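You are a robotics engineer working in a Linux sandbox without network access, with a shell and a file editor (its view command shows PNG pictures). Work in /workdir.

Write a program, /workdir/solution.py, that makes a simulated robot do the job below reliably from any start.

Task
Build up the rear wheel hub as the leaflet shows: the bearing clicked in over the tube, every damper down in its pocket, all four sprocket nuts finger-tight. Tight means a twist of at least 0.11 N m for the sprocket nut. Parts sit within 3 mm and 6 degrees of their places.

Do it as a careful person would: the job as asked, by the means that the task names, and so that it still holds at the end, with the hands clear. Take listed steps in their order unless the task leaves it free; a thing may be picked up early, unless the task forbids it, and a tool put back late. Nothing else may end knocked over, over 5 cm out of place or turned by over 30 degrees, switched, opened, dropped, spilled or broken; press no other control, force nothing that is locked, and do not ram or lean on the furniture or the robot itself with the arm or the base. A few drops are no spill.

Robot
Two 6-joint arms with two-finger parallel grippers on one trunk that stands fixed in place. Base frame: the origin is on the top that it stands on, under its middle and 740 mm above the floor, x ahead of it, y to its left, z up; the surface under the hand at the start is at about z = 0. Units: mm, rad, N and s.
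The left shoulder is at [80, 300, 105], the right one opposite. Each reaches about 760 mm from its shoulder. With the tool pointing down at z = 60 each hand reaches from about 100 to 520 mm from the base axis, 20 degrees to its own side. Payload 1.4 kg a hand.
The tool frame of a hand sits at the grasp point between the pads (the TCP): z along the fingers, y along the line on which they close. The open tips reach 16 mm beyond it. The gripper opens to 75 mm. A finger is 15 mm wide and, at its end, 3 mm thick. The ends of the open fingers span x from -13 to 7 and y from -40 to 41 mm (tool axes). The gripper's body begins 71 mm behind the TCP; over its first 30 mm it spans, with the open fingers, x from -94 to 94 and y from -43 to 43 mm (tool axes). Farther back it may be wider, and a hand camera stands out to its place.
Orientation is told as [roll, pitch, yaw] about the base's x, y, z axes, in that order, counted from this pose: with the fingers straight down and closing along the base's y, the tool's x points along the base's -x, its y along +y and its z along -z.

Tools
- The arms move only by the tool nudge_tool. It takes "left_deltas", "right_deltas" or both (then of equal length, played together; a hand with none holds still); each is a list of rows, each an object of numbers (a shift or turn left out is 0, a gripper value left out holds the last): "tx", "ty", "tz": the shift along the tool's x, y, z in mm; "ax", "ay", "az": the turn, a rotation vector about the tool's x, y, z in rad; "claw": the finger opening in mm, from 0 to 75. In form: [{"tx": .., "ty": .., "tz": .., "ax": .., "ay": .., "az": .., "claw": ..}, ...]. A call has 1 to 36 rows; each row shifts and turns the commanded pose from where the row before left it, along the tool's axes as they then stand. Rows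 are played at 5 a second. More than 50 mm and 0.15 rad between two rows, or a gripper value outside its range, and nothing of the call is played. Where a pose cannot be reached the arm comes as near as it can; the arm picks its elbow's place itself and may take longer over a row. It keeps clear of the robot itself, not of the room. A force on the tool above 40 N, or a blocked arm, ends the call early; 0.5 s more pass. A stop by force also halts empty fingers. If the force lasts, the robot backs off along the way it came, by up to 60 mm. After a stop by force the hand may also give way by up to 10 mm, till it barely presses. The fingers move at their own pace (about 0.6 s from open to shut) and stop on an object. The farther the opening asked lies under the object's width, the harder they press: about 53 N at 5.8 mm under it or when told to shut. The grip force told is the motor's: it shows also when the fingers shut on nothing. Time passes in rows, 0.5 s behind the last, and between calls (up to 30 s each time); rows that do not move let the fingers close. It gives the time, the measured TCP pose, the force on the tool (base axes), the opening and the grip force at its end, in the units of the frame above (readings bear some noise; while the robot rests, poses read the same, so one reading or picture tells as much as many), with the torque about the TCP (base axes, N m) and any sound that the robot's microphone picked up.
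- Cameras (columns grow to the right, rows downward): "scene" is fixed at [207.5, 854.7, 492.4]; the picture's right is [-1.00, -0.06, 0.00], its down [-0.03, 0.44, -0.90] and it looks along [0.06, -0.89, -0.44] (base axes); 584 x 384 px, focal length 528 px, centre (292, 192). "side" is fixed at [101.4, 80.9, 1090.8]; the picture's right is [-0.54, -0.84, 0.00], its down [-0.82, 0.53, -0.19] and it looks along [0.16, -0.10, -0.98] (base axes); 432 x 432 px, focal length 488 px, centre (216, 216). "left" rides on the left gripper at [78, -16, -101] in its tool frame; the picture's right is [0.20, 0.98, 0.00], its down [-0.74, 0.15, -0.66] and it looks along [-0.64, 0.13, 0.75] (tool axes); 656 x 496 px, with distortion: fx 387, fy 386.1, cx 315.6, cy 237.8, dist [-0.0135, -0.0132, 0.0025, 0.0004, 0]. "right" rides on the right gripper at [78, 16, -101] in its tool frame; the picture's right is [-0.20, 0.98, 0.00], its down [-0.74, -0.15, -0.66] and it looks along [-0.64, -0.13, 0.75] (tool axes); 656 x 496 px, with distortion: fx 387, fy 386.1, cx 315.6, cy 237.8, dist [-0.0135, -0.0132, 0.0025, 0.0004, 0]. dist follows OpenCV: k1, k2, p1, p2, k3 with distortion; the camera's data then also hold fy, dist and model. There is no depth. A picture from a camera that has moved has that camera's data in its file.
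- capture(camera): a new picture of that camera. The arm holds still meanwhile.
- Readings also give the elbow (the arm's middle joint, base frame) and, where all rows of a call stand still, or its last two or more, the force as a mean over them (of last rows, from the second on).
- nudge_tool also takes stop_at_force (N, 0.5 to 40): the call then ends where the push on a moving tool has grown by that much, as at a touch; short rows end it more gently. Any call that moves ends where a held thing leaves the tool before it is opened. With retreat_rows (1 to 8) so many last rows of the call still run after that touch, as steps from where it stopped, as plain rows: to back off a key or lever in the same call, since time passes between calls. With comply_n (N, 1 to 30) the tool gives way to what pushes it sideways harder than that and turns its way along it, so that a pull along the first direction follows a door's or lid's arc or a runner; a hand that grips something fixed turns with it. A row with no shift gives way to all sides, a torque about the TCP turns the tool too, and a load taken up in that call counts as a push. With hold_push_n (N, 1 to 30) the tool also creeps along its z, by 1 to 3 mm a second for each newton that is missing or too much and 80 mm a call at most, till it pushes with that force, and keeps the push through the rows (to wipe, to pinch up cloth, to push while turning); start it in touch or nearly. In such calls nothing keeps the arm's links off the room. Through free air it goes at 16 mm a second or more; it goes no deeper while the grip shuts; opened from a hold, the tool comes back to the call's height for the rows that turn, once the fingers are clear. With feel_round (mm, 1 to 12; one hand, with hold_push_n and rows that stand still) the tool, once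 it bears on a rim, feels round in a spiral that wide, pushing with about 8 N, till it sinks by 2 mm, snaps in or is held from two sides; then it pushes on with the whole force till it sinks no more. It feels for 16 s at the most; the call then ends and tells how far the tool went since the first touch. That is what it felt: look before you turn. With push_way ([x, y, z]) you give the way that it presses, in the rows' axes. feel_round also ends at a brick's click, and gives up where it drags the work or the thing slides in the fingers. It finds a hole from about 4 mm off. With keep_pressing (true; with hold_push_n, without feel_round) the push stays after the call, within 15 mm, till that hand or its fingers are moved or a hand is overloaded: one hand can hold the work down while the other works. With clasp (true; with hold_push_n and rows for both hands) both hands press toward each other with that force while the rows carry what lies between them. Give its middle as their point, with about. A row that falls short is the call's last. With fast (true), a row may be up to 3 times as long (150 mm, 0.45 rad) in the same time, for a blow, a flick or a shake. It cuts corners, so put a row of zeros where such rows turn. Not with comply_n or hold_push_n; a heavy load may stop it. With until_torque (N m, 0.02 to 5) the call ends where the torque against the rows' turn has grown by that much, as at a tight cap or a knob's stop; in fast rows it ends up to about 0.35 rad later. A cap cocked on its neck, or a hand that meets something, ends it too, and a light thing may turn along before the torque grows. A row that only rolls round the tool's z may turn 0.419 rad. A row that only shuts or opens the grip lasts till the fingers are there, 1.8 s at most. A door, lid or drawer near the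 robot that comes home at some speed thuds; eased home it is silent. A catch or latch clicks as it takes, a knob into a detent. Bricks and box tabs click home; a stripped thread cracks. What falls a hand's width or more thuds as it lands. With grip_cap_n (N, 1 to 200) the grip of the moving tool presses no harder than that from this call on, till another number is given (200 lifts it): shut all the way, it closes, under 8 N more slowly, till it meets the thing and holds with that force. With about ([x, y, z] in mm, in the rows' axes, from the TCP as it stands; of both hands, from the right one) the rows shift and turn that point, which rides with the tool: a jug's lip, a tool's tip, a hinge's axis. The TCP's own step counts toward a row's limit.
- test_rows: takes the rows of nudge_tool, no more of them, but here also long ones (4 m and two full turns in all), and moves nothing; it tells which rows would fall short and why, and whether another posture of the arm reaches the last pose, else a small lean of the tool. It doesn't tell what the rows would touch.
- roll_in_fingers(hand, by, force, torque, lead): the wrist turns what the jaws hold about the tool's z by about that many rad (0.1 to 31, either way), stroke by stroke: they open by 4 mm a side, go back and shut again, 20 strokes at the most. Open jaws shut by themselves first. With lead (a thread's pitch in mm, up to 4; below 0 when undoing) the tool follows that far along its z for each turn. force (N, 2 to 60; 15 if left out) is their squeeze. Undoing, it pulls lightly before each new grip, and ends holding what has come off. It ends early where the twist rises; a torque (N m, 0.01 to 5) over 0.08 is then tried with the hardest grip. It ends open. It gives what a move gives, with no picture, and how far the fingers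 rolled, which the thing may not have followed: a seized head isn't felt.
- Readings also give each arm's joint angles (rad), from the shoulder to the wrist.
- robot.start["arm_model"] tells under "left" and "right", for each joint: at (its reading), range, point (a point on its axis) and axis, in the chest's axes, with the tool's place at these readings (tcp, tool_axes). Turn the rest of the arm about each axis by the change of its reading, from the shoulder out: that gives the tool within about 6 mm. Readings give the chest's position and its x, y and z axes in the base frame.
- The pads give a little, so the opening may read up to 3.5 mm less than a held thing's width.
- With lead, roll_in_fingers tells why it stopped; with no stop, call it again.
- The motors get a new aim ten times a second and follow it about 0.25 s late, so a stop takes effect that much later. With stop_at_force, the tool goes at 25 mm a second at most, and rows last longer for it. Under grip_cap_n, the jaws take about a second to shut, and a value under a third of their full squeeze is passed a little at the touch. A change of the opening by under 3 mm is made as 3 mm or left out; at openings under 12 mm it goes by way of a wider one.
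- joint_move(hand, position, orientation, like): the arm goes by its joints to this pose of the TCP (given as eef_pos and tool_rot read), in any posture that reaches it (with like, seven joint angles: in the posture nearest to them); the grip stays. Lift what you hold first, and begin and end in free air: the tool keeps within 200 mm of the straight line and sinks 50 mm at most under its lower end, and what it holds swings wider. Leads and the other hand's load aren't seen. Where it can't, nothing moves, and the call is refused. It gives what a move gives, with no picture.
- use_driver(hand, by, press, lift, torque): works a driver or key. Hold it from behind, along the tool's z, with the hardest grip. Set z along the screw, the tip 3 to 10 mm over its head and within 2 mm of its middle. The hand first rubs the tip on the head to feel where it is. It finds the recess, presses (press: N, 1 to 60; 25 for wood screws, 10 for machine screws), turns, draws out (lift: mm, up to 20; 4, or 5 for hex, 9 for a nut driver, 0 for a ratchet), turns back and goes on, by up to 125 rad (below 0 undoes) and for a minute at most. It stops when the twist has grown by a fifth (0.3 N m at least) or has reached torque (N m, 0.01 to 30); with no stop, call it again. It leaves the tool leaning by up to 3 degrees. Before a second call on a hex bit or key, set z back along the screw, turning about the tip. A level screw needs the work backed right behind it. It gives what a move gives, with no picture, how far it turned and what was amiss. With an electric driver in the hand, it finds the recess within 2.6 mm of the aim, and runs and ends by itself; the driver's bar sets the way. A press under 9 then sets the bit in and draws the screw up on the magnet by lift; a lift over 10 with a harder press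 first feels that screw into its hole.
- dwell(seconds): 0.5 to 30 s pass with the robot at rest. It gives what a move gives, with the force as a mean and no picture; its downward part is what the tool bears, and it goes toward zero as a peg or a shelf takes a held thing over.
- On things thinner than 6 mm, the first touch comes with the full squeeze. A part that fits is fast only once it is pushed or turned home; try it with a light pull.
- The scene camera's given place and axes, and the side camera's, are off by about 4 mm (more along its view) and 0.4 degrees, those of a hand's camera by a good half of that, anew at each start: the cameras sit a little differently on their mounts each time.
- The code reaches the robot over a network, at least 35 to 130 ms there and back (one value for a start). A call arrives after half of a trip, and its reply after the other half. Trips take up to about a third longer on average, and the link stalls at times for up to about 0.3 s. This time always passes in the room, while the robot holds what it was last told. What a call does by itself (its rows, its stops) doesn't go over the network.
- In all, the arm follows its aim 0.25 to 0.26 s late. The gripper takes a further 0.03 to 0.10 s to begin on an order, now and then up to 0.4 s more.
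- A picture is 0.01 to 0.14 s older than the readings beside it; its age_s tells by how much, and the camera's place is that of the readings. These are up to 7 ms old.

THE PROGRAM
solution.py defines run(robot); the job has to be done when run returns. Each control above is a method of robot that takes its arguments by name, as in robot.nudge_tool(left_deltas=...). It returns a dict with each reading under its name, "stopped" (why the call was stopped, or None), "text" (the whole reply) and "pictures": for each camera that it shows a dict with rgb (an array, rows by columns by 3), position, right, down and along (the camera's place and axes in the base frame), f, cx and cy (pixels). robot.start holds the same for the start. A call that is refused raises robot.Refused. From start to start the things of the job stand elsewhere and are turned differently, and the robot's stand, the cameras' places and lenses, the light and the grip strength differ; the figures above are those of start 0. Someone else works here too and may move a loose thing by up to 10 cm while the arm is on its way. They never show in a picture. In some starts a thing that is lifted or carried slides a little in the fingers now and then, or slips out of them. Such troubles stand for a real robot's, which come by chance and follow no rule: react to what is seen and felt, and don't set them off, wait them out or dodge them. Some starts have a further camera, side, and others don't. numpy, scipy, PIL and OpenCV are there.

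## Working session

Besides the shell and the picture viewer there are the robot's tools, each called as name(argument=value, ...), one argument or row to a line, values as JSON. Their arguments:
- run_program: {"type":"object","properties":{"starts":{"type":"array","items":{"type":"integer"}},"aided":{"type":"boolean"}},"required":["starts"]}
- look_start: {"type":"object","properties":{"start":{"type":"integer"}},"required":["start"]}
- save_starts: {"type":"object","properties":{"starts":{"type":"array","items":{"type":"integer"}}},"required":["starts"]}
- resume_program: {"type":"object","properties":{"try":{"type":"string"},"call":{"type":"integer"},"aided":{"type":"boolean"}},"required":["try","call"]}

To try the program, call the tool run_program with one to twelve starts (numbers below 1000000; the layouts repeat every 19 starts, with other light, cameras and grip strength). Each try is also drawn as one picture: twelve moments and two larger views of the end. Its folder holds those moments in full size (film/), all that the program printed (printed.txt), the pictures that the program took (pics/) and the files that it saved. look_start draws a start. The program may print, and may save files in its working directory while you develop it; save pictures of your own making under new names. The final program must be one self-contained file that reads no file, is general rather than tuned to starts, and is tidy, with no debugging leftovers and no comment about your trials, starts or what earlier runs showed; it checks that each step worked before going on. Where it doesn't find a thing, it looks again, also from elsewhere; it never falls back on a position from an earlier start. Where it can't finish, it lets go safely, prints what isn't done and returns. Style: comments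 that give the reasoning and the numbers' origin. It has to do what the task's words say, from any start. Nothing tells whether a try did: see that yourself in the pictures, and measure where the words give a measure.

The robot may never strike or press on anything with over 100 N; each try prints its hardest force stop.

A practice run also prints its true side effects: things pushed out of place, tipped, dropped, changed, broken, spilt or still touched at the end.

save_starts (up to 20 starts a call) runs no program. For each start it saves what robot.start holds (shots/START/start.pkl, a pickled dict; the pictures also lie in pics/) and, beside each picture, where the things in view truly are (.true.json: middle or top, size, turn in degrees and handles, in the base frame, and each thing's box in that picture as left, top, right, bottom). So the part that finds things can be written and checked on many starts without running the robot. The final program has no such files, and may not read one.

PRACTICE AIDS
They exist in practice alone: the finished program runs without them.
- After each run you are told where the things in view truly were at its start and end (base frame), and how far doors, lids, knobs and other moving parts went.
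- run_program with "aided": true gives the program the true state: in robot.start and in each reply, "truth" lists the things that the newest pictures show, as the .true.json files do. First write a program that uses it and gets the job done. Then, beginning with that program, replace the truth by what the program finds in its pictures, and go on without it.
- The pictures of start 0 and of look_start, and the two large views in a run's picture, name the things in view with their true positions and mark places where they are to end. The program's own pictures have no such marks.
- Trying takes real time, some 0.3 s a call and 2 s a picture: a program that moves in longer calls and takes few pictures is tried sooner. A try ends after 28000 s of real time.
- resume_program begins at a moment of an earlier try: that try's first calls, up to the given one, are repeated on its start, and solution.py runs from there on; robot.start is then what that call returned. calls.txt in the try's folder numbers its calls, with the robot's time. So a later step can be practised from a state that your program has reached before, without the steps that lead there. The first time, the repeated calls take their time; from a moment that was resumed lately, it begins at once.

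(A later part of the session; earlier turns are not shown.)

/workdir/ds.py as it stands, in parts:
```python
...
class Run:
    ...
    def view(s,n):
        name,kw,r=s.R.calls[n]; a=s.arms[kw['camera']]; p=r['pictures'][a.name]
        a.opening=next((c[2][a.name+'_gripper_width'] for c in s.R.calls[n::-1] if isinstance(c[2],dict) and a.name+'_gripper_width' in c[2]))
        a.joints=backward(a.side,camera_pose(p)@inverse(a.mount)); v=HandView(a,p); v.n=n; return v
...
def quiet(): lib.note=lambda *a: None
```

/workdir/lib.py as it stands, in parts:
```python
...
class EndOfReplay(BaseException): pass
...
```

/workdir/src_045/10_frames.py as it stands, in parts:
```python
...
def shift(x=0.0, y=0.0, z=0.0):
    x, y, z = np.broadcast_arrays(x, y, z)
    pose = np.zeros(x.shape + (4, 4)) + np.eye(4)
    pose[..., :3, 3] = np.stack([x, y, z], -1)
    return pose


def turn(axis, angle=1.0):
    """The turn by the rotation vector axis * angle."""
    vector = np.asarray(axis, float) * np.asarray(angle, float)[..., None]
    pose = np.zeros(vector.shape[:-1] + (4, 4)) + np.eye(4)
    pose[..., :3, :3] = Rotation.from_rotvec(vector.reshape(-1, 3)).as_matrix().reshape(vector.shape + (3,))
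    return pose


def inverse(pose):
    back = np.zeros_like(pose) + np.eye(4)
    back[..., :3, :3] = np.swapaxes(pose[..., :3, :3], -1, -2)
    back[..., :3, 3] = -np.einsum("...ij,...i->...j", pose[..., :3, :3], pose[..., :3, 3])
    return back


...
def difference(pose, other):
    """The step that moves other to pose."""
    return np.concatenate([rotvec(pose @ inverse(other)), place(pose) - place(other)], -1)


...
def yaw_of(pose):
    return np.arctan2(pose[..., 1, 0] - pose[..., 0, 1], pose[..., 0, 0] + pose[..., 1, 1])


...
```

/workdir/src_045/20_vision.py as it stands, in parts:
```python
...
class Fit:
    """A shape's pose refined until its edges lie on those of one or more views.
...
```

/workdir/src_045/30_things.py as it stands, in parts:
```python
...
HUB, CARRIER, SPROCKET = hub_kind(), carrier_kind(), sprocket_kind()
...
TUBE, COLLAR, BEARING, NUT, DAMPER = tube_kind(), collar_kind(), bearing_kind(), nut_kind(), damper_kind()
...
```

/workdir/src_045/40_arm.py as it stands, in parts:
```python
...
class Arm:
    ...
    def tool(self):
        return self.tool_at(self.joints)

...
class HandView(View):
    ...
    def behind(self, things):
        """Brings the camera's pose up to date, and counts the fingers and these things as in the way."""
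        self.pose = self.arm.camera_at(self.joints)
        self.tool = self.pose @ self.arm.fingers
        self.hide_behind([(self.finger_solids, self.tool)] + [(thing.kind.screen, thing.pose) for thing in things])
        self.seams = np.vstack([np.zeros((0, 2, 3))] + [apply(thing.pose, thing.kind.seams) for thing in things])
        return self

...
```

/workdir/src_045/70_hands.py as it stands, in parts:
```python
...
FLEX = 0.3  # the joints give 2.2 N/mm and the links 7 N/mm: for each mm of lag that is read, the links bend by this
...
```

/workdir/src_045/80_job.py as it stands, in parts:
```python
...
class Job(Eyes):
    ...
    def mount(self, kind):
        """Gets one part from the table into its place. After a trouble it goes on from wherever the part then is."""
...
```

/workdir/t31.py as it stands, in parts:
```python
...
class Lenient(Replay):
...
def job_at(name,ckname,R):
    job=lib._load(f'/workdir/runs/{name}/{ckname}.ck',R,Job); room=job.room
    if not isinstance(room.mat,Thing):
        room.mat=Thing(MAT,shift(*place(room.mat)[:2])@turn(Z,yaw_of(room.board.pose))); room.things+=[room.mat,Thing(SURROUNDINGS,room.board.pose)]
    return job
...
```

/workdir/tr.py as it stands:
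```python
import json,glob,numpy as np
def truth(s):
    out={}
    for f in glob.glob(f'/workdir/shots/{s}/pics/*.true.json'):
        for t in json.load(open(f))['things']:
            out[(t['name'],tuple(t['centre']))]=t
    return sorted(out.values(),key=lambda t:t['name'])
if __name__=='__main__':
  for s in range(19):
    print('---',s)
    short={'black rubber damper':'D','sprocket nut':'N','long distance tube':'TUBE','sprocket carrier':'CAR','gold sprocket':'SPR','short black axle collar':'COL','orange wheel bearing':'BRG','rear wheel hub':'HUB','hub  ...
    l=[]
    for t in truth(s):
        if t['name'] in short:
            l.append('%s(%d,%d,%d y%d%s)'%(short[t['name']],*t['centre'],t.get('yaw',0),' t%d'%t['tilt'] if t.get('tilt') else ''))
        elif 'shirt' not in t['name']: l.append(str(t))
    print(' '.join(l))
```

View /workdir/v/a.png

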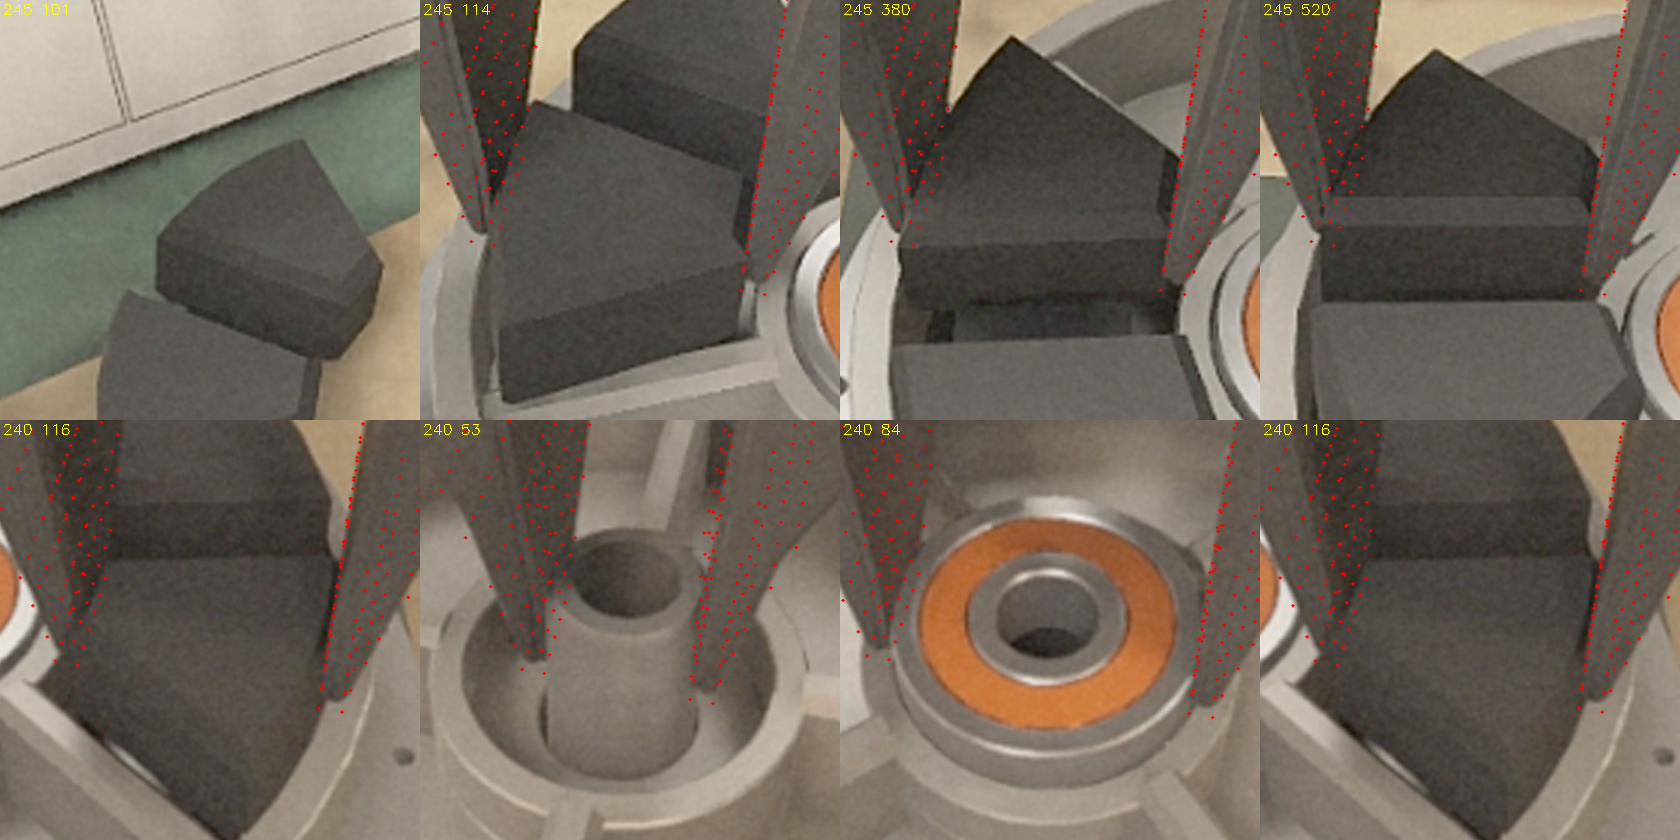

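```bash
cd /workdir && cat > t61.py <<'EOF'
from t31 import *
quiet()
def go(name,ckn,most=8):
    R=Lenient(name); job=job_at(name,ckn,R); cnt=[0]
    orig=Job.offset
    def offset(s,plan,view):
        step=orig(s,plan,view); arm=plan.arm
        base=s.room.base.pose; view.behind([plan.part])
        b=Fit(HUB.shape,base,[view],[.1,.1,.1,5,5,5],(5,4,3,2,2,2))
        view.behind(s.room.assembly)
        d=Fit(DAMPER.shape,view.tool@arm.hold,[view],[.1,.1,.1,5,5,5],(4,3,2,2,2,2))
        c=shift(39,0,0)
        rel=lambda P,B: difference(inverse(B@plan.end)@P@c,c)*[57,57,57,1,1,1]
        print(name[-3:],R.n,'hub',difference(b.pose,base)*[57,57,57,1,1,1],round(b.share,2),'| used',rel(view.tool@arm.hold,b.pose),'| free',rel(d.pose,b.pose),round(d.share,2),'lag %.1f'%arm.lag,flush=True)
        cnt[0]+=1
        if cnt[0]>=most: raise EndOfReplay(0)
        return step
    Job.offset=offset
    try: job.mount(job.to_do[0])
    except EndOfReplay: pass
    Job.offset=orig
np.set_printoptions(precision=1,suppress=True,linewidth=220)
go('045_start245','left11',10)
for n,c in (('045_start240','left11'),('045_start231','left11'),('045_start237','left9'),('044_start214','left9'),('044_start219','left11')): go(n,c,3)
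EOF
python3 t61.py
```

```text
245 114 hub [-0.3  0.1  0.2 -0.5 -0.9 -1.2] 0.58 | used [ 0.3 -0.3 -0.1  0.1 -0.6 -3.2] | free [ 0.8 -0.6  1.   0.3 -1.  -3.7] 0.61 lag 3.9
245 116 hub [-0.3  0.  -0.  -0.  -0.4 -1.3] 0.58 | used [ 0.5 -0.3  0.1 -0.1 -0.4 -3.2] | free [ 1.1 -0.9  1.2  0.1 -0.7 -3.6] 0.62 lag 4.0
245 118 hub [-0.3  0.1 -0.2 -0.3 -0.1 -1.2] 0.58 | used [ 0.6 -0.5  0.2  0.3 -0.7 -3.4] | free [ 0.9 -1.2  1.3  0.5 -1.1 -3.9] 0.62 lag 3.9
245 120 hub [-0.3  0.1 -0.   0.5  0.4 -1.4] 0.57 | used [ 0.6 -0.3  0.3  0.2 -0.5 -3.4] | free [ 0.5 -1.4  1.1  1.1 -1.8 -4.9] 0.57 lag 3.7
245 122 hub [-0.3  0.  -0.2  0.2  0.1 -1.2] 0.58 | used [ 0.6  0.2  0.9 -0.6 -0.2 -3.6] | free [ 0.3 -1.4  1.4  0.6 -2.  -5.6] 0.67 lag 4.1
245 124 hub [-0.4 -0.  -0.4  0.1 -0.3 -0.9] 0.58 | used [ 1.1 -0.2  1.7 -0.9  0.4 -3.2] | free [ 1.3 -0.8  1.9 -0.9  0.5 -3.1] 0.63 lag 4.4
245 126 hub [-0.4  0.1 -0.   0.5  0.4 -0.9] 0.57 | used [ 1.1 -0.5  1.  -0.1 -0.4 -3.5] | free [ 0.9 -1.1  1.   0.3 -0.8 -3.9] 0.6 lag 4.0
245 128 hub [-0.3  0.1 -0.1 -0.1 -0.  -1.3] 0.58 | used [ 1.  -0.8  0.4 -0.4 -0.3 -3.3] | free [ 0.4 -1.8  0.3  0.7 -1.9 -4.9] 0.61 lag 3.7
245 130 hub [-0.3  0.  -0.2  0.2  0.2 -0.9] 0.6 | used [ 1.5 -0.6  0.3 -0.1 -0.1 -3.6] | free [ 1.4 -0.8  0.3  0.1 -0.3 -3.8] 0.63 lag 4.0
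245 132 hub [-0.3  0.1 -0.2  0.1  0.4 -1.2] 0.6 | used [ 1.3 -0.6 -0.  -0.2 -0.1 -3.5] | free [ 0.7 -1.5 -0.2  0.8 -1.7 -5.1] 0.62 lag 3.8
240 116 hub [-0.4  0.1 -0.1  0.2 -0.3  0.2] 0.68 | used [-0.  -0.  -0.8  1.7  0.6 -8.6] | free [  0.8  -0.2  -0.9   1.9   2.3 -10. ] 0.59 lag 0.1
231 117 hub [-0.1  0.1 -0.1 -1.  -0.8  0.4] 0.72 | used [ -0.2   0.1  -0.3   0.4   0.5 -10.3] | free [  0.    0.3  -0.3   0.3   0.8 -10.6] 0.53 lag -1.2
237 268 hub [-0.1  0.2  0.2 -0.4 -0.2 -0.9] 0.65 | used [ 0.5 -0.1 -0.   0.1 -0.1 -3.6] | free [ 0.7 -0.7  0.   1.3  1.8 -4.7] 0.69 lag 4.0
237 270 hub [-0.   0.2  0.3 -1.3  0.6 -0.2] 0.63 | used [ 1.  -0.1  0.1  2.6  0.9 -6.6] | free [ 1.1 -0.5  0.2  3.1  1.7 -7.1] 0.68 lag 1.6
214 195 hub [-0.1  0.1 -0.1 -0.6 -0.1 -0.6] 0.65 | used [ 1.4 -0.4  0.1  2.3  1.9 -3.4] | free [ 2.   0.4 -0.4  2.5  2.6 -2.2] 0.57 lag 3.9
214 197 hub [-0.1  0.1  0.  -0.6  0.2  0.1] 0.67 | used [ 0.6  0.5  0.2 -1.4  1.8 -6.9] | free [ 0.3  0.2  0.4 -1.5  1.4 -7.4] 0.55 lag 1.9
219 142 hub [-0.  -0.1  0.1  0.2  0.5 -0.5] 0.69 | used [ 0.1  0.1  0.1 -0.5  0.  -6.3] | free [-0.2  0.   0.  -0.3 -0.4 -6.8] 0.65 lag 1.9
```

```bash
cd /workdir && cat > t62.py <<'EOF'
from ds import *
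quiet(); r=Run('045_start245'); C=r.R.calls
import matplotlib; matplotlib.use('Agg'); import matplotlib.pyplot as plt
rows=[]; ser=0; end=None
for l in r.log:
    if 'onward True' in l: ser+=1; end=np.array(re.findall(r'\[([-0-9. ]+)\] 0',l)[-1].split(),float)
    if 'stands' in l and ser>2:
        n=int(l[1:].split()[0]); s=np.array(l.split('stands [')[1].split(']')[0].split(),float); lag=float(l.split('lag ')[1].split()[0])
        v=r.view(n); a=np.arctan2(end[1],end[0])+yaw_of(r.L[HUB].pose); R=turn(Z,-a)[:3,:3]
        rows.append([ser-2,n,*(R@s[:3]),*(R@s[3:]),lag,v.tool[2,3]+FLEX*lag,*(R@v.tool[:3,0])[:2]])
rows=np.array(rows); np.set_printoptions(precision=1,suppress=True,linewidth=200)
for s in np.unique(rows[:,0]):
    q=rows[rows[:,0]==s]; print(int(s),'tool x',q[0,-2:],'mean',q[:,2:-2].mean(0),'sd',q[:,2:-2].std(0),'rad',q[:,5].min().round(1),q[:,5].max().round(1),'tan',q[:,6].min().round(1),q[:,6].max().round(1))
print(rows[:16,1:-2])
EOF
sed -i '/matplotlib/d' t62.py; python3 t62.py
```

```text
1 tool x [-0.3  1. ] mean [  1.1  -0.5   0.2  -0.3  -0.3  -3.3   4.  110.1] sd [0.5 0.3 0.6 0.3 0.3 0.1 0.2 0.3] rad -0.9 0.3 tan -0.8 0.4
2 tool x [-0.3  1. ] mean [  0.2  -0.6  -0.1   0.2  -0.2  -4.2   3.5 110.2] sd [0.3 0.4 0.2 0.6 0.4 0.4 0.3 0.3] rad -1.0 1.3 tan -0.7 0.7
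3 tool x [-0.3  1. ] mean [  0.2  -0.1  -0.1  -0.   -0.2  -5.3   1.8 109.4] sd [0.2 0.2 0.5 0.6 0.5 0.2 0.2 0.2] rad -1.0 1.2 tan -0.8 1.0
4 tool x [-0.2  1. ] mean [  1.1   0.4  -0.1  -0.4   0.4  -3.6   4.1 111.2] sd [0.4 0.3 0.5 0.8 0.6 0.3 0.3 0.3] rad -1.7 1.5 tan -0.5 1.4
5 tool x [-0.2  1. ] mean [  0.7   0.9  -0.3  -0.4   0.5  -3.9   3.5 110.9] sd [0.3 0.4 0.5 0.8 0.8 0.4 0.3 0.2] rad -1.3 1.6 tan -1.5 1.2
6 tool x [-0.2  1. ] mean [  0.9   0.8  -0.2  -0.5   0.3  -3.8   3.7 110.6] sd [0.8 0.3 0.5 0.7 0.5 0.2 0.2 0.2] rad -1.6 0.8 tan -0.6 1.2
7 tool x [0.2 1. ] mean [  0.9  -0.3  -0.1  -0.3   0.4  -4.8   2.9 109. ] sd [0.6 0.4 0.4 0.8 0.7 0.3 0.3 0.4] rad -2.3 0.6 tan -0.9 1.9
8 tool x [0.2 1. ] mean [  1.3  -1.   -0.2  -0.2   0.4  -4.8   2.5 108.5] sd [0.6 0.3 0.4 0.6 0.7 0.4 0.3 0.5] rad -1.1 1.0 tan -0.7 1.4
9 tool x [0.2 1. ] mean [  0.7  -0.   -0.1  -0.    0.9  -5.3   2.6 108.8] sd [0.7 0.3 0.4 0.8 0.7 0.3 0.3 0.4] rad -1.7 1.0 tan -0.6 2.1
10 tool x [0.2 1. ] mean [  1.9   0.1  -0.2  -0.    0.2  -5.5   1.8 108.1] sd [0.3 0.3 0.5 0.8 0.9 0.4 0.2 0.3] rad -1.2 1.3 tan -1.4 1.5
11 tool x [0.2 1. ] mean [  2.1   0.   -0.   -0.3   0.3  -4.7   2.3 107.8] sd [0.9 0.3 0.4 0.6 0.6 0.3 0.4 0.8] rad -1.4 1.0 tan -0.6 1.6
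12 tool x [0.2 0.9] mean [  1.9  -0.5   0.1  -0.4   0.1  -3.3   4.  108.4] sd [0.8 0.3 0.4 0.8 0.9 0.5 0.5 0.8] rad -1.8 1.0 tan -1.3 1.9
[[114.    0.3  -0.3  -0.1   0.1  -0.6  -3.2   4.  109.7]
 [116.    0.5  -0.3   0.1  -0.1  -0.4  -3.1   4.  109.8]
 [118.    0.5  -0.5   0.1   0.3  -0.8  -3.4   4.  109.7]
 [120.    0.6  -0.5   0.2   0.1  -0.8  -3.4   3.7 109.5]
 [122.    0.6   0.1   0.9  -0.7  -0.2  -3.5   4.1 110.1]
 [124.    1.1  -0.2   1.7  -0.9   0.3  -3.2   4.4 110.6]
 [126.    1.1  -0.5   1.   -0.1  -0.4  -3.4   4.  110.2]
 [128.    1.   -0.9   0.4  -0.4  -0.4  -3.3   3.7 109.8]
 [130.    1.4  -0.7   0.1  -0.1  -0.3  -3.5   4.  110.1]
 [132.    1.3  -0.7  -0.2  -0.3  -0.3  -3.4   3.8 109.9]
 [134.    1.6  -0.6  -0.1  -0.5  -0.1  -3.4   4.1 110.4]
 [136.    1.4  -0.8  -0.7  -0.7  -0.3  -3.3   4.  110.2]
 [138.    1.7  -0.7   0.   -0.3  -0.4  -3.5   4.  110.4]
 [140.    1.7  -0.7   0.   -0.4  -0.2  -3.2   3.7 110. ]
 [142.    1.6  -0.8   0.3  -0.7   0.4  -3.2   4.4 110.6]
 [144.    1.4  -0.3  -0.2  -0.6   0.1  -3.5   4.1 110.2]]
```

```bash
cd /workdir && ls runs/045_start245/film; python3 -c "
import cv2;im=cv2.imread('runs/045_start245/film.png');print(im.shape)"
```

```text
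00_0s.png
01_36s.png
02_97s.png
03_139s.png
04_194s.png
05_272s.png
06_340s.png
07_468s.png
08_653s.png
09_812s.png
10_953s.png
11_1079s.png
(1000, 1280, 3)
```

View /workdir/runs/045_start245/film.png

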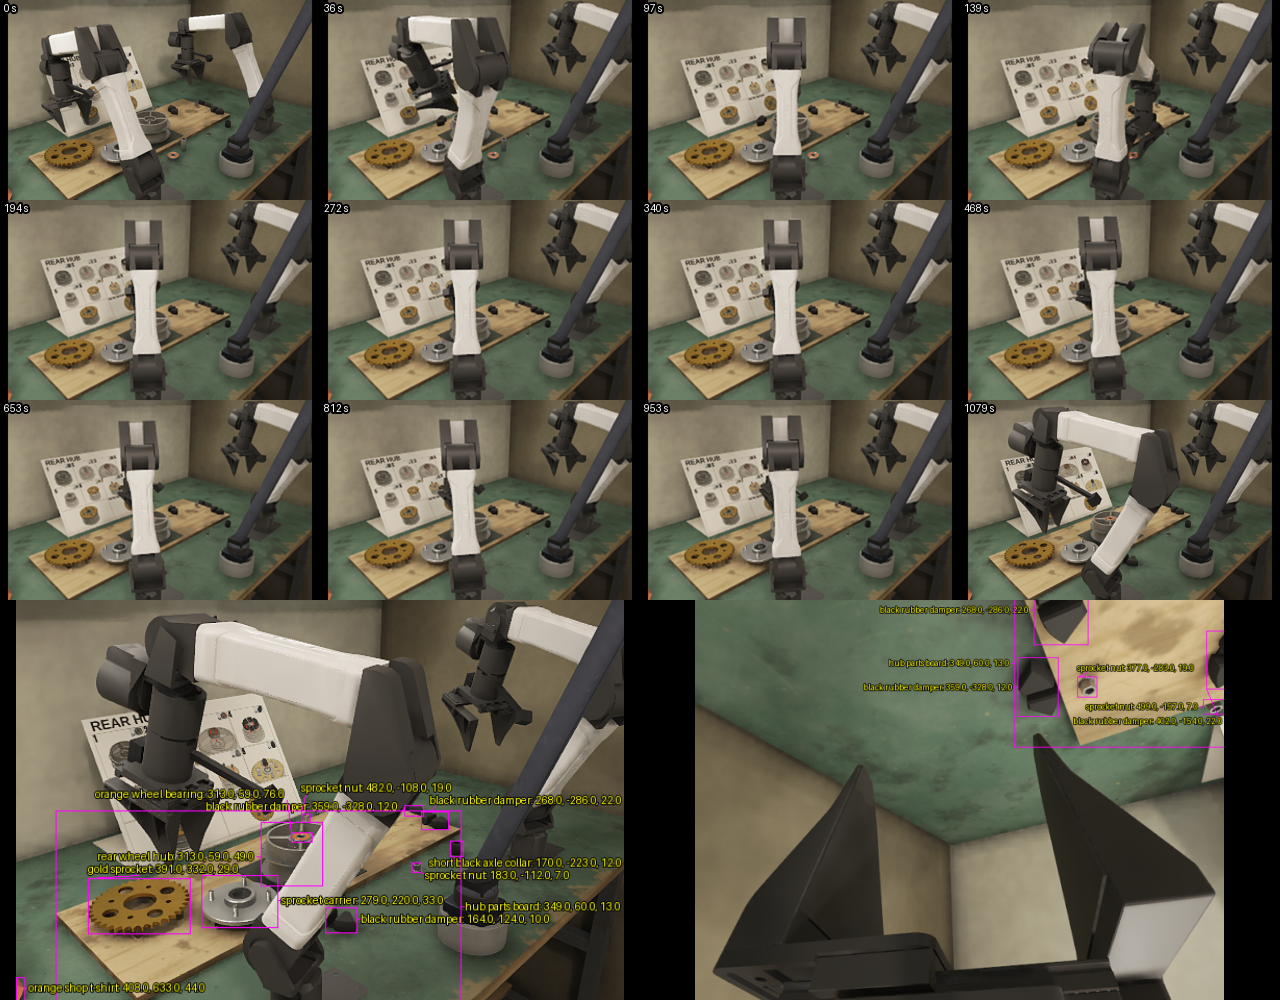

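```bash
cd /workdir && ls && wc -l src/*.py && cat src/80_job.py
```

```text
ba1.py
ba2.py
ba3.py
base0.py
base1.py
build.py
cl.py
collect.py
cr.py
dev
ds.py
e1.py
e2.py
e3.py
ed.py
ef.py
em.py
em2.py
exp_cal.py
fg.py
fg2.py
fg3.py
last.sh
lg.sh
lib.py
lint.py
mont.py
ov.py
pics
runs
sh1.py
sh2.py
shots
solution.py
src
src_035
src_036
src_038
src_039
src_042
src_044
src_045
src_old
start0
sv.py
t1.py
t10.py
t11.py
t12.py
t13.py
t14.py
t15.py
t16.py
t17.py
t18.py
t19.py
t2.py
t20.py
t21.py
t22.py
t23.py
t24.py
t25.py
t26.py
t27.py
t28.py
t29.py
t3.py
t30.py
t31.py
t32.py
t33.py
t34.py
t35.py
t36.py
t37.py
t38.py
t4.py
t40.py
t41.py
t42.py
t43.py
t44.py
t45.py
t46.py
t47.py
t48.py
t49.py
t5.py
t50.py
t51.py
t52.py
t53.py
t54.py
t55.py
t56.py
t57.py
t58.py
t59.py
t6.py
t60.py
t61.py
t62.py
t7.py
t8.py
t9.py
tr.py
v
   165 src/10_frames.py
   372 src/20_vision.py
   201 src/30_things.py
   285 src/40_arm.py
   177 src/50_landmarks.py
   301 src/55_parts.py
    99 src/60_room.py
   293 src/65_plans.py
   306 src/70_hands.py
   492 src/80_job.py
  2691 total
# ---------------------------------------------------------------- the job

ORDER = [TUBE, BEARING] + 4 * [DAMPER] + [CARRIER, SPROCKET] + 4 * [NUT] + [COLLAR]  # as the leaflet numbers them
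PITCH = 1.25  # of the M8 studs
NUT_CLEAR, NUT_LIGHT = 23.0, 10.5  # openings: 4 mm off its corners, and some 20 N on its flats


class Job(Eyes):
    def __init__(self, robot):
        super().__init__(robot)
        self.planner, self.to_do, self.plan = Planner(self.room, self.arms), list(ORDER), None

    def build(self):
        while self.to_do:
            self.mount(self.to_do[0])
            self.to_do.pop(0)
            note("save", self, "left%d" % len(self.to_do))

    def mount(self, kind):
        """Gets one part from the table into its place. After a trouble it goes on from wherever the part then is."""
        self.plan, troubled, failures = None, False, 0
        self.planner.failures, self.planner.daring = Counter(), 0.0
        for arm in self.arms:
            arm.barred = []
        for _ in range(16):
            try:
                if troubled:
                    self.recover()
                troubled = False
                if not (self.plan and (self.plan.arm.held or self.plan.part in self.room.assembly)):
                    self.plan, failures = self.choose(kind), 0
                    self.take(self.plan)
                if self.plan.arm.held:
                    self.plan = self.onward(self.plan, failures > 2)
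                    if not self.plan.seats:
                        self.put_down(self.plan)
                        continue
                    (self.start_nut if kind is NUT else self.insert)(self.plan)
                (self.screw if kind is NUT else self.secure)(self.plan)
                return
            except Trouble as trouble:
                note("TROUBLE", trouble)
                print("%s: %s" % (kind.name, trouble))
                troubled, failures = True, failures + 1
                if self.plan:
                    self.planner.failures[self.plan.arm, self.plan.grip] += 1
        raise Stuck("the %s won't get into its place" % kind.name)

    def recover(self):
        """Gets the hands clear, finds out whether they still hold anything, and seeks what was lost."""
        for arm in self.arms:
            if np.abs(arm.goal - own(arm, PARK)).max() < 0.05 and not arm.held:
                continue
            if arm.held in self.room.assembly:
                # A nut that has been turned on its stud would take the carrier along.
                self.let_go(arm, NUT_CLEAR)
            elif arm.held:
                arm.set_claw(0)
                if arm.opening < 0.55 * self.plan.grip.width:
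                    arm.held.pose = arm.tool @ arm.hold
                    self.lost.append(arm.held)
                    self.room.things.remove(arm.held)
                    arm.held = None
            elif arm.reply[arm.name + "_gripper_force"] > 5:
                arm.set_claw(arm.opening + 10)
            arm.back_off(shift(z=25) @ arm.wanted if arm.held else arm.wanted @ shift(z=-25))
        while self.lost:
            thing = self.lost[-1]
            if self.seek([thing.kind], thing.middle) and thing is self.room.base:
                raise Stuck("the %s is nowhere to be seen" % thing.kind.name)
            self.lost.pop()

    def give_up(self):
        """Puts down what a hand holds."""
        try:
            self.lost.clear()
            self.recover()
            if self.plan and self.plan.arm.held:
                self.put_down(self.onward(self.plan, True))
        except Trouble as trouble:
            print("could not put the part down:", trouble)

    def finish(self):
        for arm in self.arms:
            try:
                self.park(arm)
            except Trouble as trouble:
                print("could not park:", trouble)

    # ---- choosing

    def choose(self, kind):
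        room = self.room
        if not room.loose(kind):
            self.seek([kind])
        if not room.loose(kind):
            # It may have been taken for a part of another kind.
            room.things, self.ghosts = room.besides(*room.loose(*RESTS)), []
            self.seek([one for one in self.to_do if one in RESTS or one is kind])
        if not room.loose(kind):
            raise Stuck("no %s is to be found" % kind.name)
        plan = cheapest(filter(None, (self.planner.direct(part) for part in room.loose(kind))))
        # Beyond this cost a plan is at a joint's limit or within 2 mm of something.
        if not plan or plan.cost > 11:
            plan = cheapest(filter(None, [plan] + [self.planner.relayed(part) for part in room.loose(kind)]))
        if not plan:
            part = room.loose(kind)[0]
            if self.planner.daring > 2:
                self.ghosts.append(part)
                self.lose(part, "can't be reached")
            # The arm is soft, and a finger that grazes something by 2 mm slides past it.
            self.planner.daring += 0.7
            self.see_part(part, self.look_out(part.middle[None], np.ones(1), room.besides(part)))
            raise Trouble("the %s lies awkwardly" % kind.name)
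        note("PLAN", kind.name, plan.part.middle.round(), int(tilt_of(plan.part.pose) / DEG), plan.arm.name, "lean", round(plan.grip.lean / DEG), "cost", float(plan.cost), plan.seats, apply(plan.end, kind.middle).round())
        return plan

    def onward(self, plan, anew):
        """The plan for the part as the fingers really hold it. anew: it is to be put down and taken again."""
        arm, part, grip = plan.arm, plan.part, plan.grip
        held = plan.ending(0.0, plan.origin, False)  # back where it came from, unless there is a better place
        held.grip = grip.as_held(arm.hold)
        cost, mouth = self.planner.seating(arm, held.grip, part) if plan.seats and not anew else (np.inf, None)
        if np.isfinite(cost):
            plan = held.ending(cost, mouth, True)
        else:
            self.planner.failures[arm, grip] += plan.seats
            plan = self.planner.putting(part, [held]) or held
        plan.grip = grip
        note("  onward", plan.seats, float(cost), apply(plan.end, part.kind.middle).round(), int(tilt_of(plan.end) / DEG))
        return plan

    # ---- taking and putting down

    def take(self, plan):
        arm, grip, part = plan.arm, plan.grip, plan.part
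        part.pose = part.pose @ plan.symmetry
        for _ in range(3):
            tool = part.pose @ grip.tool
            hover = arm.joints_for(tool @ shift(z=-HOVER))
            self.travel(arm, hover, OPEN if self.room.clearance(arm, hover, OPEN) > 5 else grip.opening)
            self.see_part(part, arm.look())
            grip = self.planner.adapted(plan)
            if not grip:
                raise Trouble("the %s lies otherwise than it seemed" % part.kind.name)
            change = difference(part.pose @ grip.tool, tool)
            if np.linalg.norm(change[:3]) < 15 * DEG and np.linalg.norm(change[3:]) < 10:
                break
        tool = part.pose @ grip.tool
        path = arm.line(tool @ shift(z=-HOVER / 2))
        arm.play(np.vstack([path, path[-1], path[-1]]), {0: grip.opening})
        arm.settle()
        arm.glide(tool, 5.0)
        arm.settle()
        hold, plan.origin = inverse(arm.tool) @ part.pose, part.pose
        arm.set_claw(0)
        note("  took", part.kind.name, arm.opening, difference(arm.tool, tool) * [57, 57, 57, 1, 1, 1])
        if arm.opening < 3:
            self.ghosts.append(part)
            self.lose(part, "wasn't between the fingers")
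        # The pads give by up to 3.5 mm; a nut held by its flange is 4 mm wider.
        if not -5 < arm.opening - grip.width < 4:
            raise Trouble("the fingers didn't close on the %s as they should" % part.kind.name)
        # Closing centres the part between the fingers.
        arm.held, arm.hold = part, shift(y=place(inverse(grip.tool))[1] - place(hold)[1]) @ hold
        for each in self.arms:
            each.heard_click = False
        arm.back_off(shift(z=10) @ tool @ shift(z=12 - HOVER))
        self.see_held(plan, arm.look(), 1.0)

    def let_go(self, arm, opening):
        arm.held.pose, arm.held = arm.tool @ arm.hold, None
        arm.set_claw(opening)

    def put_down(self, plan):
        arm, part = plan.arm, plan.part
        tool = plan.end @ inverse(arm.hold)
        self.travel(arm, arm.joints_for(shift(z=25) @ tool))
        arm.glide(shift(z=9) @ tool, 8.0)
        arm.take_up_lag()
        # Heights are known to about 2 mm here, and the arm is soft.
        arm.glide(shift(z=-2.5) @ tool, 4.0)
        self.let_go(arm, plan.grip.opening)
        level = apply(plan.end, part.kind.points)[:, 2].min()
        attitude = turn(Z, yaw_of(plan.end)) if tilt_of(plan.end) < 50 * DEG else turn(rotvec(plan.end))
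        part.pose = set_on(part.kind, attitude, *apply(plan.end, part.kind.middle)[:2], level)
        part.flat, part.level = True, part.pose[2, 3]
        arm.back_off(tool @ shift(z=-HOVER))

    # ---- getting a part into its seat

    def tool_over(self, plan, height):
        """The tool's pose that holds the part so high over its mouth."""
        return self.room.base.pose @ shift(z=height) @ plan.end @ inverse(plan.arm.hold)

    def approach(self, plan):
        """Brings the held part to 3 mm over its mouth, by pictures that show both."""
        arm = plan.arm
        self.travel(arm, lifted(arm.joints_for(self.tool_over(plan, OVER_MOUTH)), 0.05))
        for heights in ([OVER_MOUTH, 3.0], None):
            view = arm.look()
            self.see_held(plan, view)
            self.see_base(view)
            arm.take_up_lag()
            if heights:
                arm.play(np.vstack([arm.line(self.tool_over(plan, heights[0])), arm.joints_for(self.tool_over(plan, heights[1]))]))
        note("  trim", arm.trim[3:])

    def peck(self, arm, last, aim, depth):
        """Lifts the part off the last aim, if any, and lowers it to depth below a new one."""
        rise = [] if last is None else [arm.line(shift(z=7) @ last, 5.0), arm.joints_for(shift(z=7) @ aim)]
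        arm.play(arm.filled(np.vstack(rise + [arm.joints_for(shift(z=np.r_[3, 3, np.linspace(0.5, -depth, 4)]) @ aim)])))

    def offset(self, plan, view):
        """The step from the mouth to the held part's foot, while that may be touching."""
        foot = shift(*plan.part.kind.middle[:2])
        base = self.fit_base(view, FLEX * plan.arm.lag)
        return difference(view.tool @ plan.arm.hold @ foot, base @ plan.end @ foot)

    def standing(self, plan, least):
        """That step, from a new picture. least: how deep a part must seem to be to count as having entered."""
        arm, kind, view = plan.arm, plan.part.kind, plan.arm.look()
        self.see_held(plan, view)
        step = self.offset(plan, view)
        if arm.lag > 2 and kind in (TUBE, BEARING, COLLAR, NUT) and -step[5] < min(least, 8):
            # The picture tells a small part's distance to 2 mm only. But one that is held up stands on the mouth or its chamfer.
            note("   by ray", step[5])
            step[3:] += arm.raise_hold(np.clip(step[5], 0 if kind is NUT else -0.7, 0) - step[5])
        note("   stands", step * [57, 57, 57, 1, 1, 1], "lag", float(arm.lag), arm.reply[arm.name + "_contact_force"])
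        if tilt_of(inverse(self.room.base.pose @ plan.end) @ arm.wanted @ arm.hold) > 4.5 * DEG:
            raise Trouble("the %s has tipped in the fingers" % kind.name)
        return step

    def turn_held(self, arm, angles, sink=0.0):
        """Turns the held part about its upright middle line, as far as the joints allow."""
        axis = apply(arm.wanted @ arm.hold, arm.held.kind.middle)
        path = arm.joints_for(shift(z=-sink) @ about(axis, turn(Z, angles)) @ arm.wanted)
        able = arm.spare(path) > 0.02
        arm.play(path[able] if able.any() else arm.goal[None])

    def corrected(self, plan, aim, step):
        """The next aim. A fifth of the miss is left, since part of it is chance, and so is a slant of 1.5 degrees."""
        kind, held, mouth = plan.part.kind, aim @ plan.arm.hold, self.room.base.pose @ plan.end
        foot, slant = apply(held, kind.middle * [1, 1, 0]), np.cross(held[:3, 2], mouth[:3, 2])
        turning = unit(slant) * max(np.linalg.norm(slant) - 1.5 * DEG, 0) - 0.7 * step[2] * Z * (kind in (DAMPER, CARRIER, SPROCKET))
        return shift(*-0.8 * step[3:5], mouth[2, 3] - foot[2]) @ about(foot, turn(turning)) @ aim

    def insert(self, plan):
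        """Each move ends up to a millimetre off, more than most seats allow. So it pecks, looks and corrects."""
        arm, seat = plan.arm, plan.seat
        twist = seat.twist * np.array([1, 2, 3, 2, 1, 0, -1, -2, -3, -2, -1, 0]) / 3
        self.approach(plan)
        last, aim = None, self.tool_over(plan, 0)
        for _ in range(8):
            for stage, (depth, least) in enumerate(seat.stages):
                if stage:
                    arm.glide(shift(z=-depth) @ aim, 3.0)
                else:
                    self.peck(arm, last, aim, depth)
                step = self.standing(plan, least)
                entered = -step[5] > least
                if not entered and np.linalg.norm(step[3:5]) < 2.2:
                    # Turned to and fro on a rim, a part rolls toward the hole's middle.
                    self.turn_held(arm, twist)
                    entered = -self.standing(plan, least)[5] > least
                if not entered:
                    break
            else:
                self.room.assembly.append(plan.part)
                self.let_go(arm, plan.grip.width + 7)
                self.withdraw(arm, seat.entry + OVER_MOUTH)
                return
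            last, aim = aim, self.corrected(plan, aim, step)
        raise Trouble("the %s doesn't go in" % plan.part.kind.name)

    def withdraw(self, arm, height):
        arm.back_off(shift(z=height) @ arm.wanted)
        arm.play(arm.filled([lifted(arm.goal, 0.08)] * 3), {0: OPEN})

    # ---- getting it home

    def secure(self, plan):
        """Makes sure that the part has gone home."""
        plan.part.pose = self.room.base.pose @ shift(z=-plan.seat.depth) @ plan.end
        # Black parts, and the tube deep in its bore, show too badly in their seats.
        (self.secure_by_feel if plan.part.kind in (TUBE, DAMPER, COLLAR) else self.secure_by_sight)(plan)
        self.take_as_home(plan)

    def secure_by_feel(self, plan):
        high = plan.seat.depth - plan.seat.enough
        for beyond in (8, 12, 15):
            high = self.press(plan, high, beyond)
            if high < -5:
                self.room.assembly.remove(plan.part)
                self.lose(plan.part, "isn't in its seat")
            if high < 1.8:
                return
        raise Stuck("the %s is stuck short of its place" % plan.part.kind.name)

    def secure_by_sight(self, plan):
        part, felt = plan.part, None
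        for presses in range(3):
            high, tilt = self.see_seated(plan)
            if part.kind is BEARING:
                # Before its click it stands 2.2 mm high, so without the sound the picture must be clear about it.
                clicked = any(arm.heard_click for arm in self.arms)
                home = clicked and (high or 0) < 2.5 or presses > 0 and high is not None and high < 0.6
            else:
                home = high is not None and high < 1.8 and tilt < 3.5 * DEG or felt is not None and abs(felt) < 1.8
            if home:
                return
            if presses == 2 or high is not None and tilt > 7 * DEG:
                break
            felt = self.press(plan, plan.seat.depth - plan.seat.enough if high is None else high, 21 if part.kind is BEARING else 8)
        self.room.assembly.remove(part)
        part.flat = False
        raise Trouble("the %s is stuck short of its place" % part.kind.name)

    def take_as_home(self, plan):
        room, part, below = self.room, plan.part, self.room.base
        part.pose = below.pose @ shift(z=-plan.seat.depth) @ plan.end
        if part.kind is CARRIER:
            room.base, part.level = part, below.level + place(plan.end)[2] - plan.seat.depth
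        elif part.kind is SPROCKET:
            room.things.remove(part)
            room.assembly.remove(part)
            below.kind = WHEEL

    def press(self, plan, high, beyond):
        """Pushes on a part's top with the fingertips. Returns how far above home they find it.

        high: how far above home it may stand. beyond: by how many mm the command may pass the tips; each adds 1.7 N.
        """
        way = self.planner.pressing(plan)
        if not way:
            raise Trouble("the %s can't be pressed" % plan.part.kind.name)
        arm, tool, over = way.arm, way.end @ way.grip.tool, max(high, 0) + 6
        self.planner.failures[arm, way.grip] += 1
        self.travel(arm, lifted(arm.joints_for(shift(z=over) @ self.room.base.pose @ tool), 0.04), way.grip.opening)
        arm.glide(shift(z=over) @ self.room.base.pose @ tool, 6.0)
        self.see_base(arm.look())
        arm.take_up_lag()
        aim = self.room.base.pose @ tool
        arm.play(arm.joints_for(shift(z=[over, over]) @ aim))
        depth = min(beyond, 12) - max(high, 0)
        while True:
            arm.glide(shift(z=-depth) @ aim, 3.0)
            note("  press", float(depth), float(arm.lag), arm.reply[arm.name + "_contact_force"], arm.heard_click)
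            if arm.heard_click or depth > beyond - 1 or arm.lag > beyond:
                break
            depth = min(depth + (3 if arm.lag > 4 else 8), beyond)
        view = arm.look()
        # The tips touch some 0.8 mm before their outline does.
        high = place(view.tool)[2] - place(self.fit_base(view, FLEX * arm.lag) @ tool)[2] - 0.8
        note("  felt", float(high), way.arm.name, round(way.grip.lean / DEG))
        self.withdraw(arm, depth + over)
        return high

    # ---- the nuts

    def start_nut(self, plan):
        """Stands the nut on its stud, where it drops by 4 mm if it is well centred, and starts its thread."""
        arm, seat = plan.arm, plan.seat
        self.approach(plan)
        last, aim = None, self.tool_over(plan, 0)
        for _ in range(14):
            self.peck(arm, last, aim, seat.entry)
            step = self.standing(plan, seat.enough)
            if -step[5] > seat.enough or np.linalg.norm(step[3:5]) < 1.5:
                if self.thread_takes(plan):
                    return self.let_go(arm, NUT_CLEAR)
                # So it stood on top of the stud, however deep it seemed.
                step[3:] += arm.raise_hold(-step[5])
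            last, aim = aim, self.corrected(plan, aim, step)
        raise Trouble("the nut doesn't take the thread")

    def thread_takes(self, plan):
        """Turns the nut under a push of some 8 N, and tells whether it then stays on its stud under a pull of 12 N."""
        arm = plan.arm
        self.room.assembly.append(plan.part)
        self.turn_held(arm, -np.arange(1, 16) * 7 * DEG, np.clip(5 - arm.lag, 0, 3))
        view = arm.look()
        before = inverse(view.tool) @ self.fit_base(view, FLEX * arm.lag)
        arm.glide(shift(z=arm.lag + 7.5) @ arm.wanted, 4.0)
        view = arm.look()
        plan.part.pose, carried_along = view.tool @ arm.hold, view.tool @ before
        mouth = place(carried_along @ plan.end)
        # The carrier only lies in the hub, so a nut in its thread may lift it at that side.
        tips = turn(unit(np.cross(mouth - place(carried_along), Z)), np.array([0, 1.5, 3, 4.5]) * DEG)
        left_behind = slid(WHEEL.shape, self.room.base.pose, view.behind([plan.part]), 24, 2.0)[1]
        after = likeliest(WHEEL.shape, [*about(mouth, tips) @ carried_along, left_behind], view, [0.02, 0.02, 0.03, 3, 3, 3]).pose
        parted = np.linalg.norm(np.cross(place(after @ plan.end) - mouth, unit(mouth - place(view.pose))))
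        note("   pulled", float(parted), "lag", float(arm.lag))
        # Across the line of sight, the thread's play and the pads give under 1 mm, and a free hand moves by 4 mm or more.
        if parted < 2.2:
            arm.glide(shift(z=-5.5) @ arm.wanted, 4.0)
            return True
        self.room.assembly.remove(plan.part)
        return False

    def back_to_nut(self, plan, depth):
        """Sets the open fingers around a nut that was left on its stud. Returns how far down that it is."""
        arm = plan.arm
        self.travel(arm, lifted(arm.joints_for(self.room.base.pose @ shift(z=16 - depth) @ plan.end @ plan.grip.tool), 0.03), NUT_CLEAR + 3)
        depth = self.nut_depth(plan, depth)
        if depth is None:
            self.room.assembly.remove(plan.part)
            self.lose(plan.part, "has come off its stud")
        onto = self.room.base.pose @ shift(z=-depth) @ plan.end @ plan.grip.tool
        arm.glide(shift(z=14) @ onto)
        arm.settle()
        arm.glide(onto, 4.0)
        return depth

    def screw(self, plan):
        """Runs the nut down in strokes, fast while it is well above the sprocket, and tightens it."""
        seat, nut = plan.seat, plan.part
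        depth = np.clip(place(self.room.base.pose @ plan.end)[2] - place(nut.pose)[2], 2.5, seat.depth)
        if np.linalg.norm(place(nut.pose @ plan.grip.tool) - place(plan.arm.wanted)) > 14:
            self.plan = plan = self.planner.regripping(plan) or plan
            depth = self.back_to_nut(plan, depth)
        arm, grip = plan.arm, plan.grip
        arm.trim, free, gain = np.zeros(6), 0.04, 0.0
        for _ in range(22):
            seen = self.nut_depth(plan, depth + gain)
            stalled = gain > 0 and seen is not None and seen - depth < 0.3 * gain
            depth = depth + gain if seen is None else seen
            nut.pose = self.room.base.pose @ shift(z=-depth) @ plan.end
            here = nut.pose @ turn(Z, yaw_of(inverse(nut.pose) @ arm.wanted @ inverse(grip.tool)))
            rooms = turning_room(arm, grip, here, (0, -1))
            back, fore = (np.cumprod(way[1:] > np.minimum(way[:-1], 0.035)).sum() * TURN_STEPS[1] for way in (np.roll(rooms[::-1], 1), rooms))
            if back + fore < 45 * DEG:
                raise Trouble("there is no room to turn the nut")
            # A light grip that meets the seat slips over the nut's corners; only a full one can tighten it.
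            fast = depth < seat.depth - 0.7 and not stalled

            def turned(angles, lead, sink=0.0):
                return arm.joints_for(here @ shift(z=-sink - lead * (angles + back) / (2 * np.pi)) @ turn(Z, -angles) @ grip.tool)

            backs = np.linspace(0, -back, int(back / 0.4) + 2)[1:]
            # Two rows pass before the fingers close, since the hand swings some millimetres wide and comes to rest late.
            arm.play(np.vstack([arm.goal, turned(np.r_[backs, [-back] * 3], 0)]), {0: NUT_CLEAR, len(backs) + 3: NUT_LIGHT * fast}, fast=True)
            if arm.opening < (NUT_LIGHT + 0.6 if fast else 7):
                raise Trouble("the fingers have missed the nut")
            fores = np.linspace(-back, fore, int((back + fore) / (0.4 if fast else 0.12)) + 2)[1:]
            options = {"fast": True, "until_torque": 0.3} if fast else {"until_torque": 0.15}
            gain = PITCH * (back + fore) / (2 * np.pi)
            # One that stays at the top of its stud hasn't found the thread, and gets a push.
            if arm.play(turned(np.r_[fores, fore], PITCH, 4.0 * (stalled and depth < 7)), **options):
                free = np.clip(arm.twist, 0.02, 0.07) if fast else free
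                note("  stroke", round(back / DEG), round(fore / DEG), fast, arm.opening, arm.twist)
            elif self.tighten(plan, free):
                depth = self.nut_depth(plan, seat.depth - 1)
                arm.set_claw(NUT_CLEAR)
                if depth is not None and depth < seat.depth - 1.5:
                    raise Trouble("the nut jams on its stud")
                nut.pose = self.room.base.pose @ shift(z=-seat.depth) @ plan.end
                return self.withdraw(arm, 16)
        raise Trouble("the nut doesn't come tight")

    def tighten(self, plan, free):
        """Goes on in small steps, and tells whether the nut is tight. free: the twist that is read while it spins.

        The task asks for 0.11 N m. The wheel starts to turn along on its mat at about 0.3 N m.
        """
        arm, start, opening = plan.arm, self.fit_base(plan.arm.look()), plan.arm.opening
        for _ in range(7):
            axis = place(arm.wanted @ inverse(plan.grip.tool))
            path = arm.joints_for(about(axis, turn(Z, [-0.06, -0.06])) @ arm.wanted)
            if arm.spare(path).min() < 0.0:
                return False
            arm.play(path)
            twist, along = arm.twist - free, -yaw_of(inverse(start) @ self.fit_base(arm.look()))
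            note("  tighten", arm.twist, "free", free, "along", float(along / DEG), arm.opening)
            # A nut that forces the full grip apart, or drags the wheel round, won't take much more.
            if twist > 0.22 or twist > 0.14 and (arm.opening > opening + 0.6 or along > 3 * DEG):
                return True
            if along > 6 * DEG:
                break
        return False


def run(robot):
    job = Job(robot)
    try:
        job.survey(ORDER)
        note("save", job, "survey")
        job.build()
    except (Stuck, Trouble) as trouble:
        job.give_up()
        print("stopped: %s. Not done: %s." % (trouble, ", ".join(kind.name for kind in job.to_do)))
    job.finish()
```

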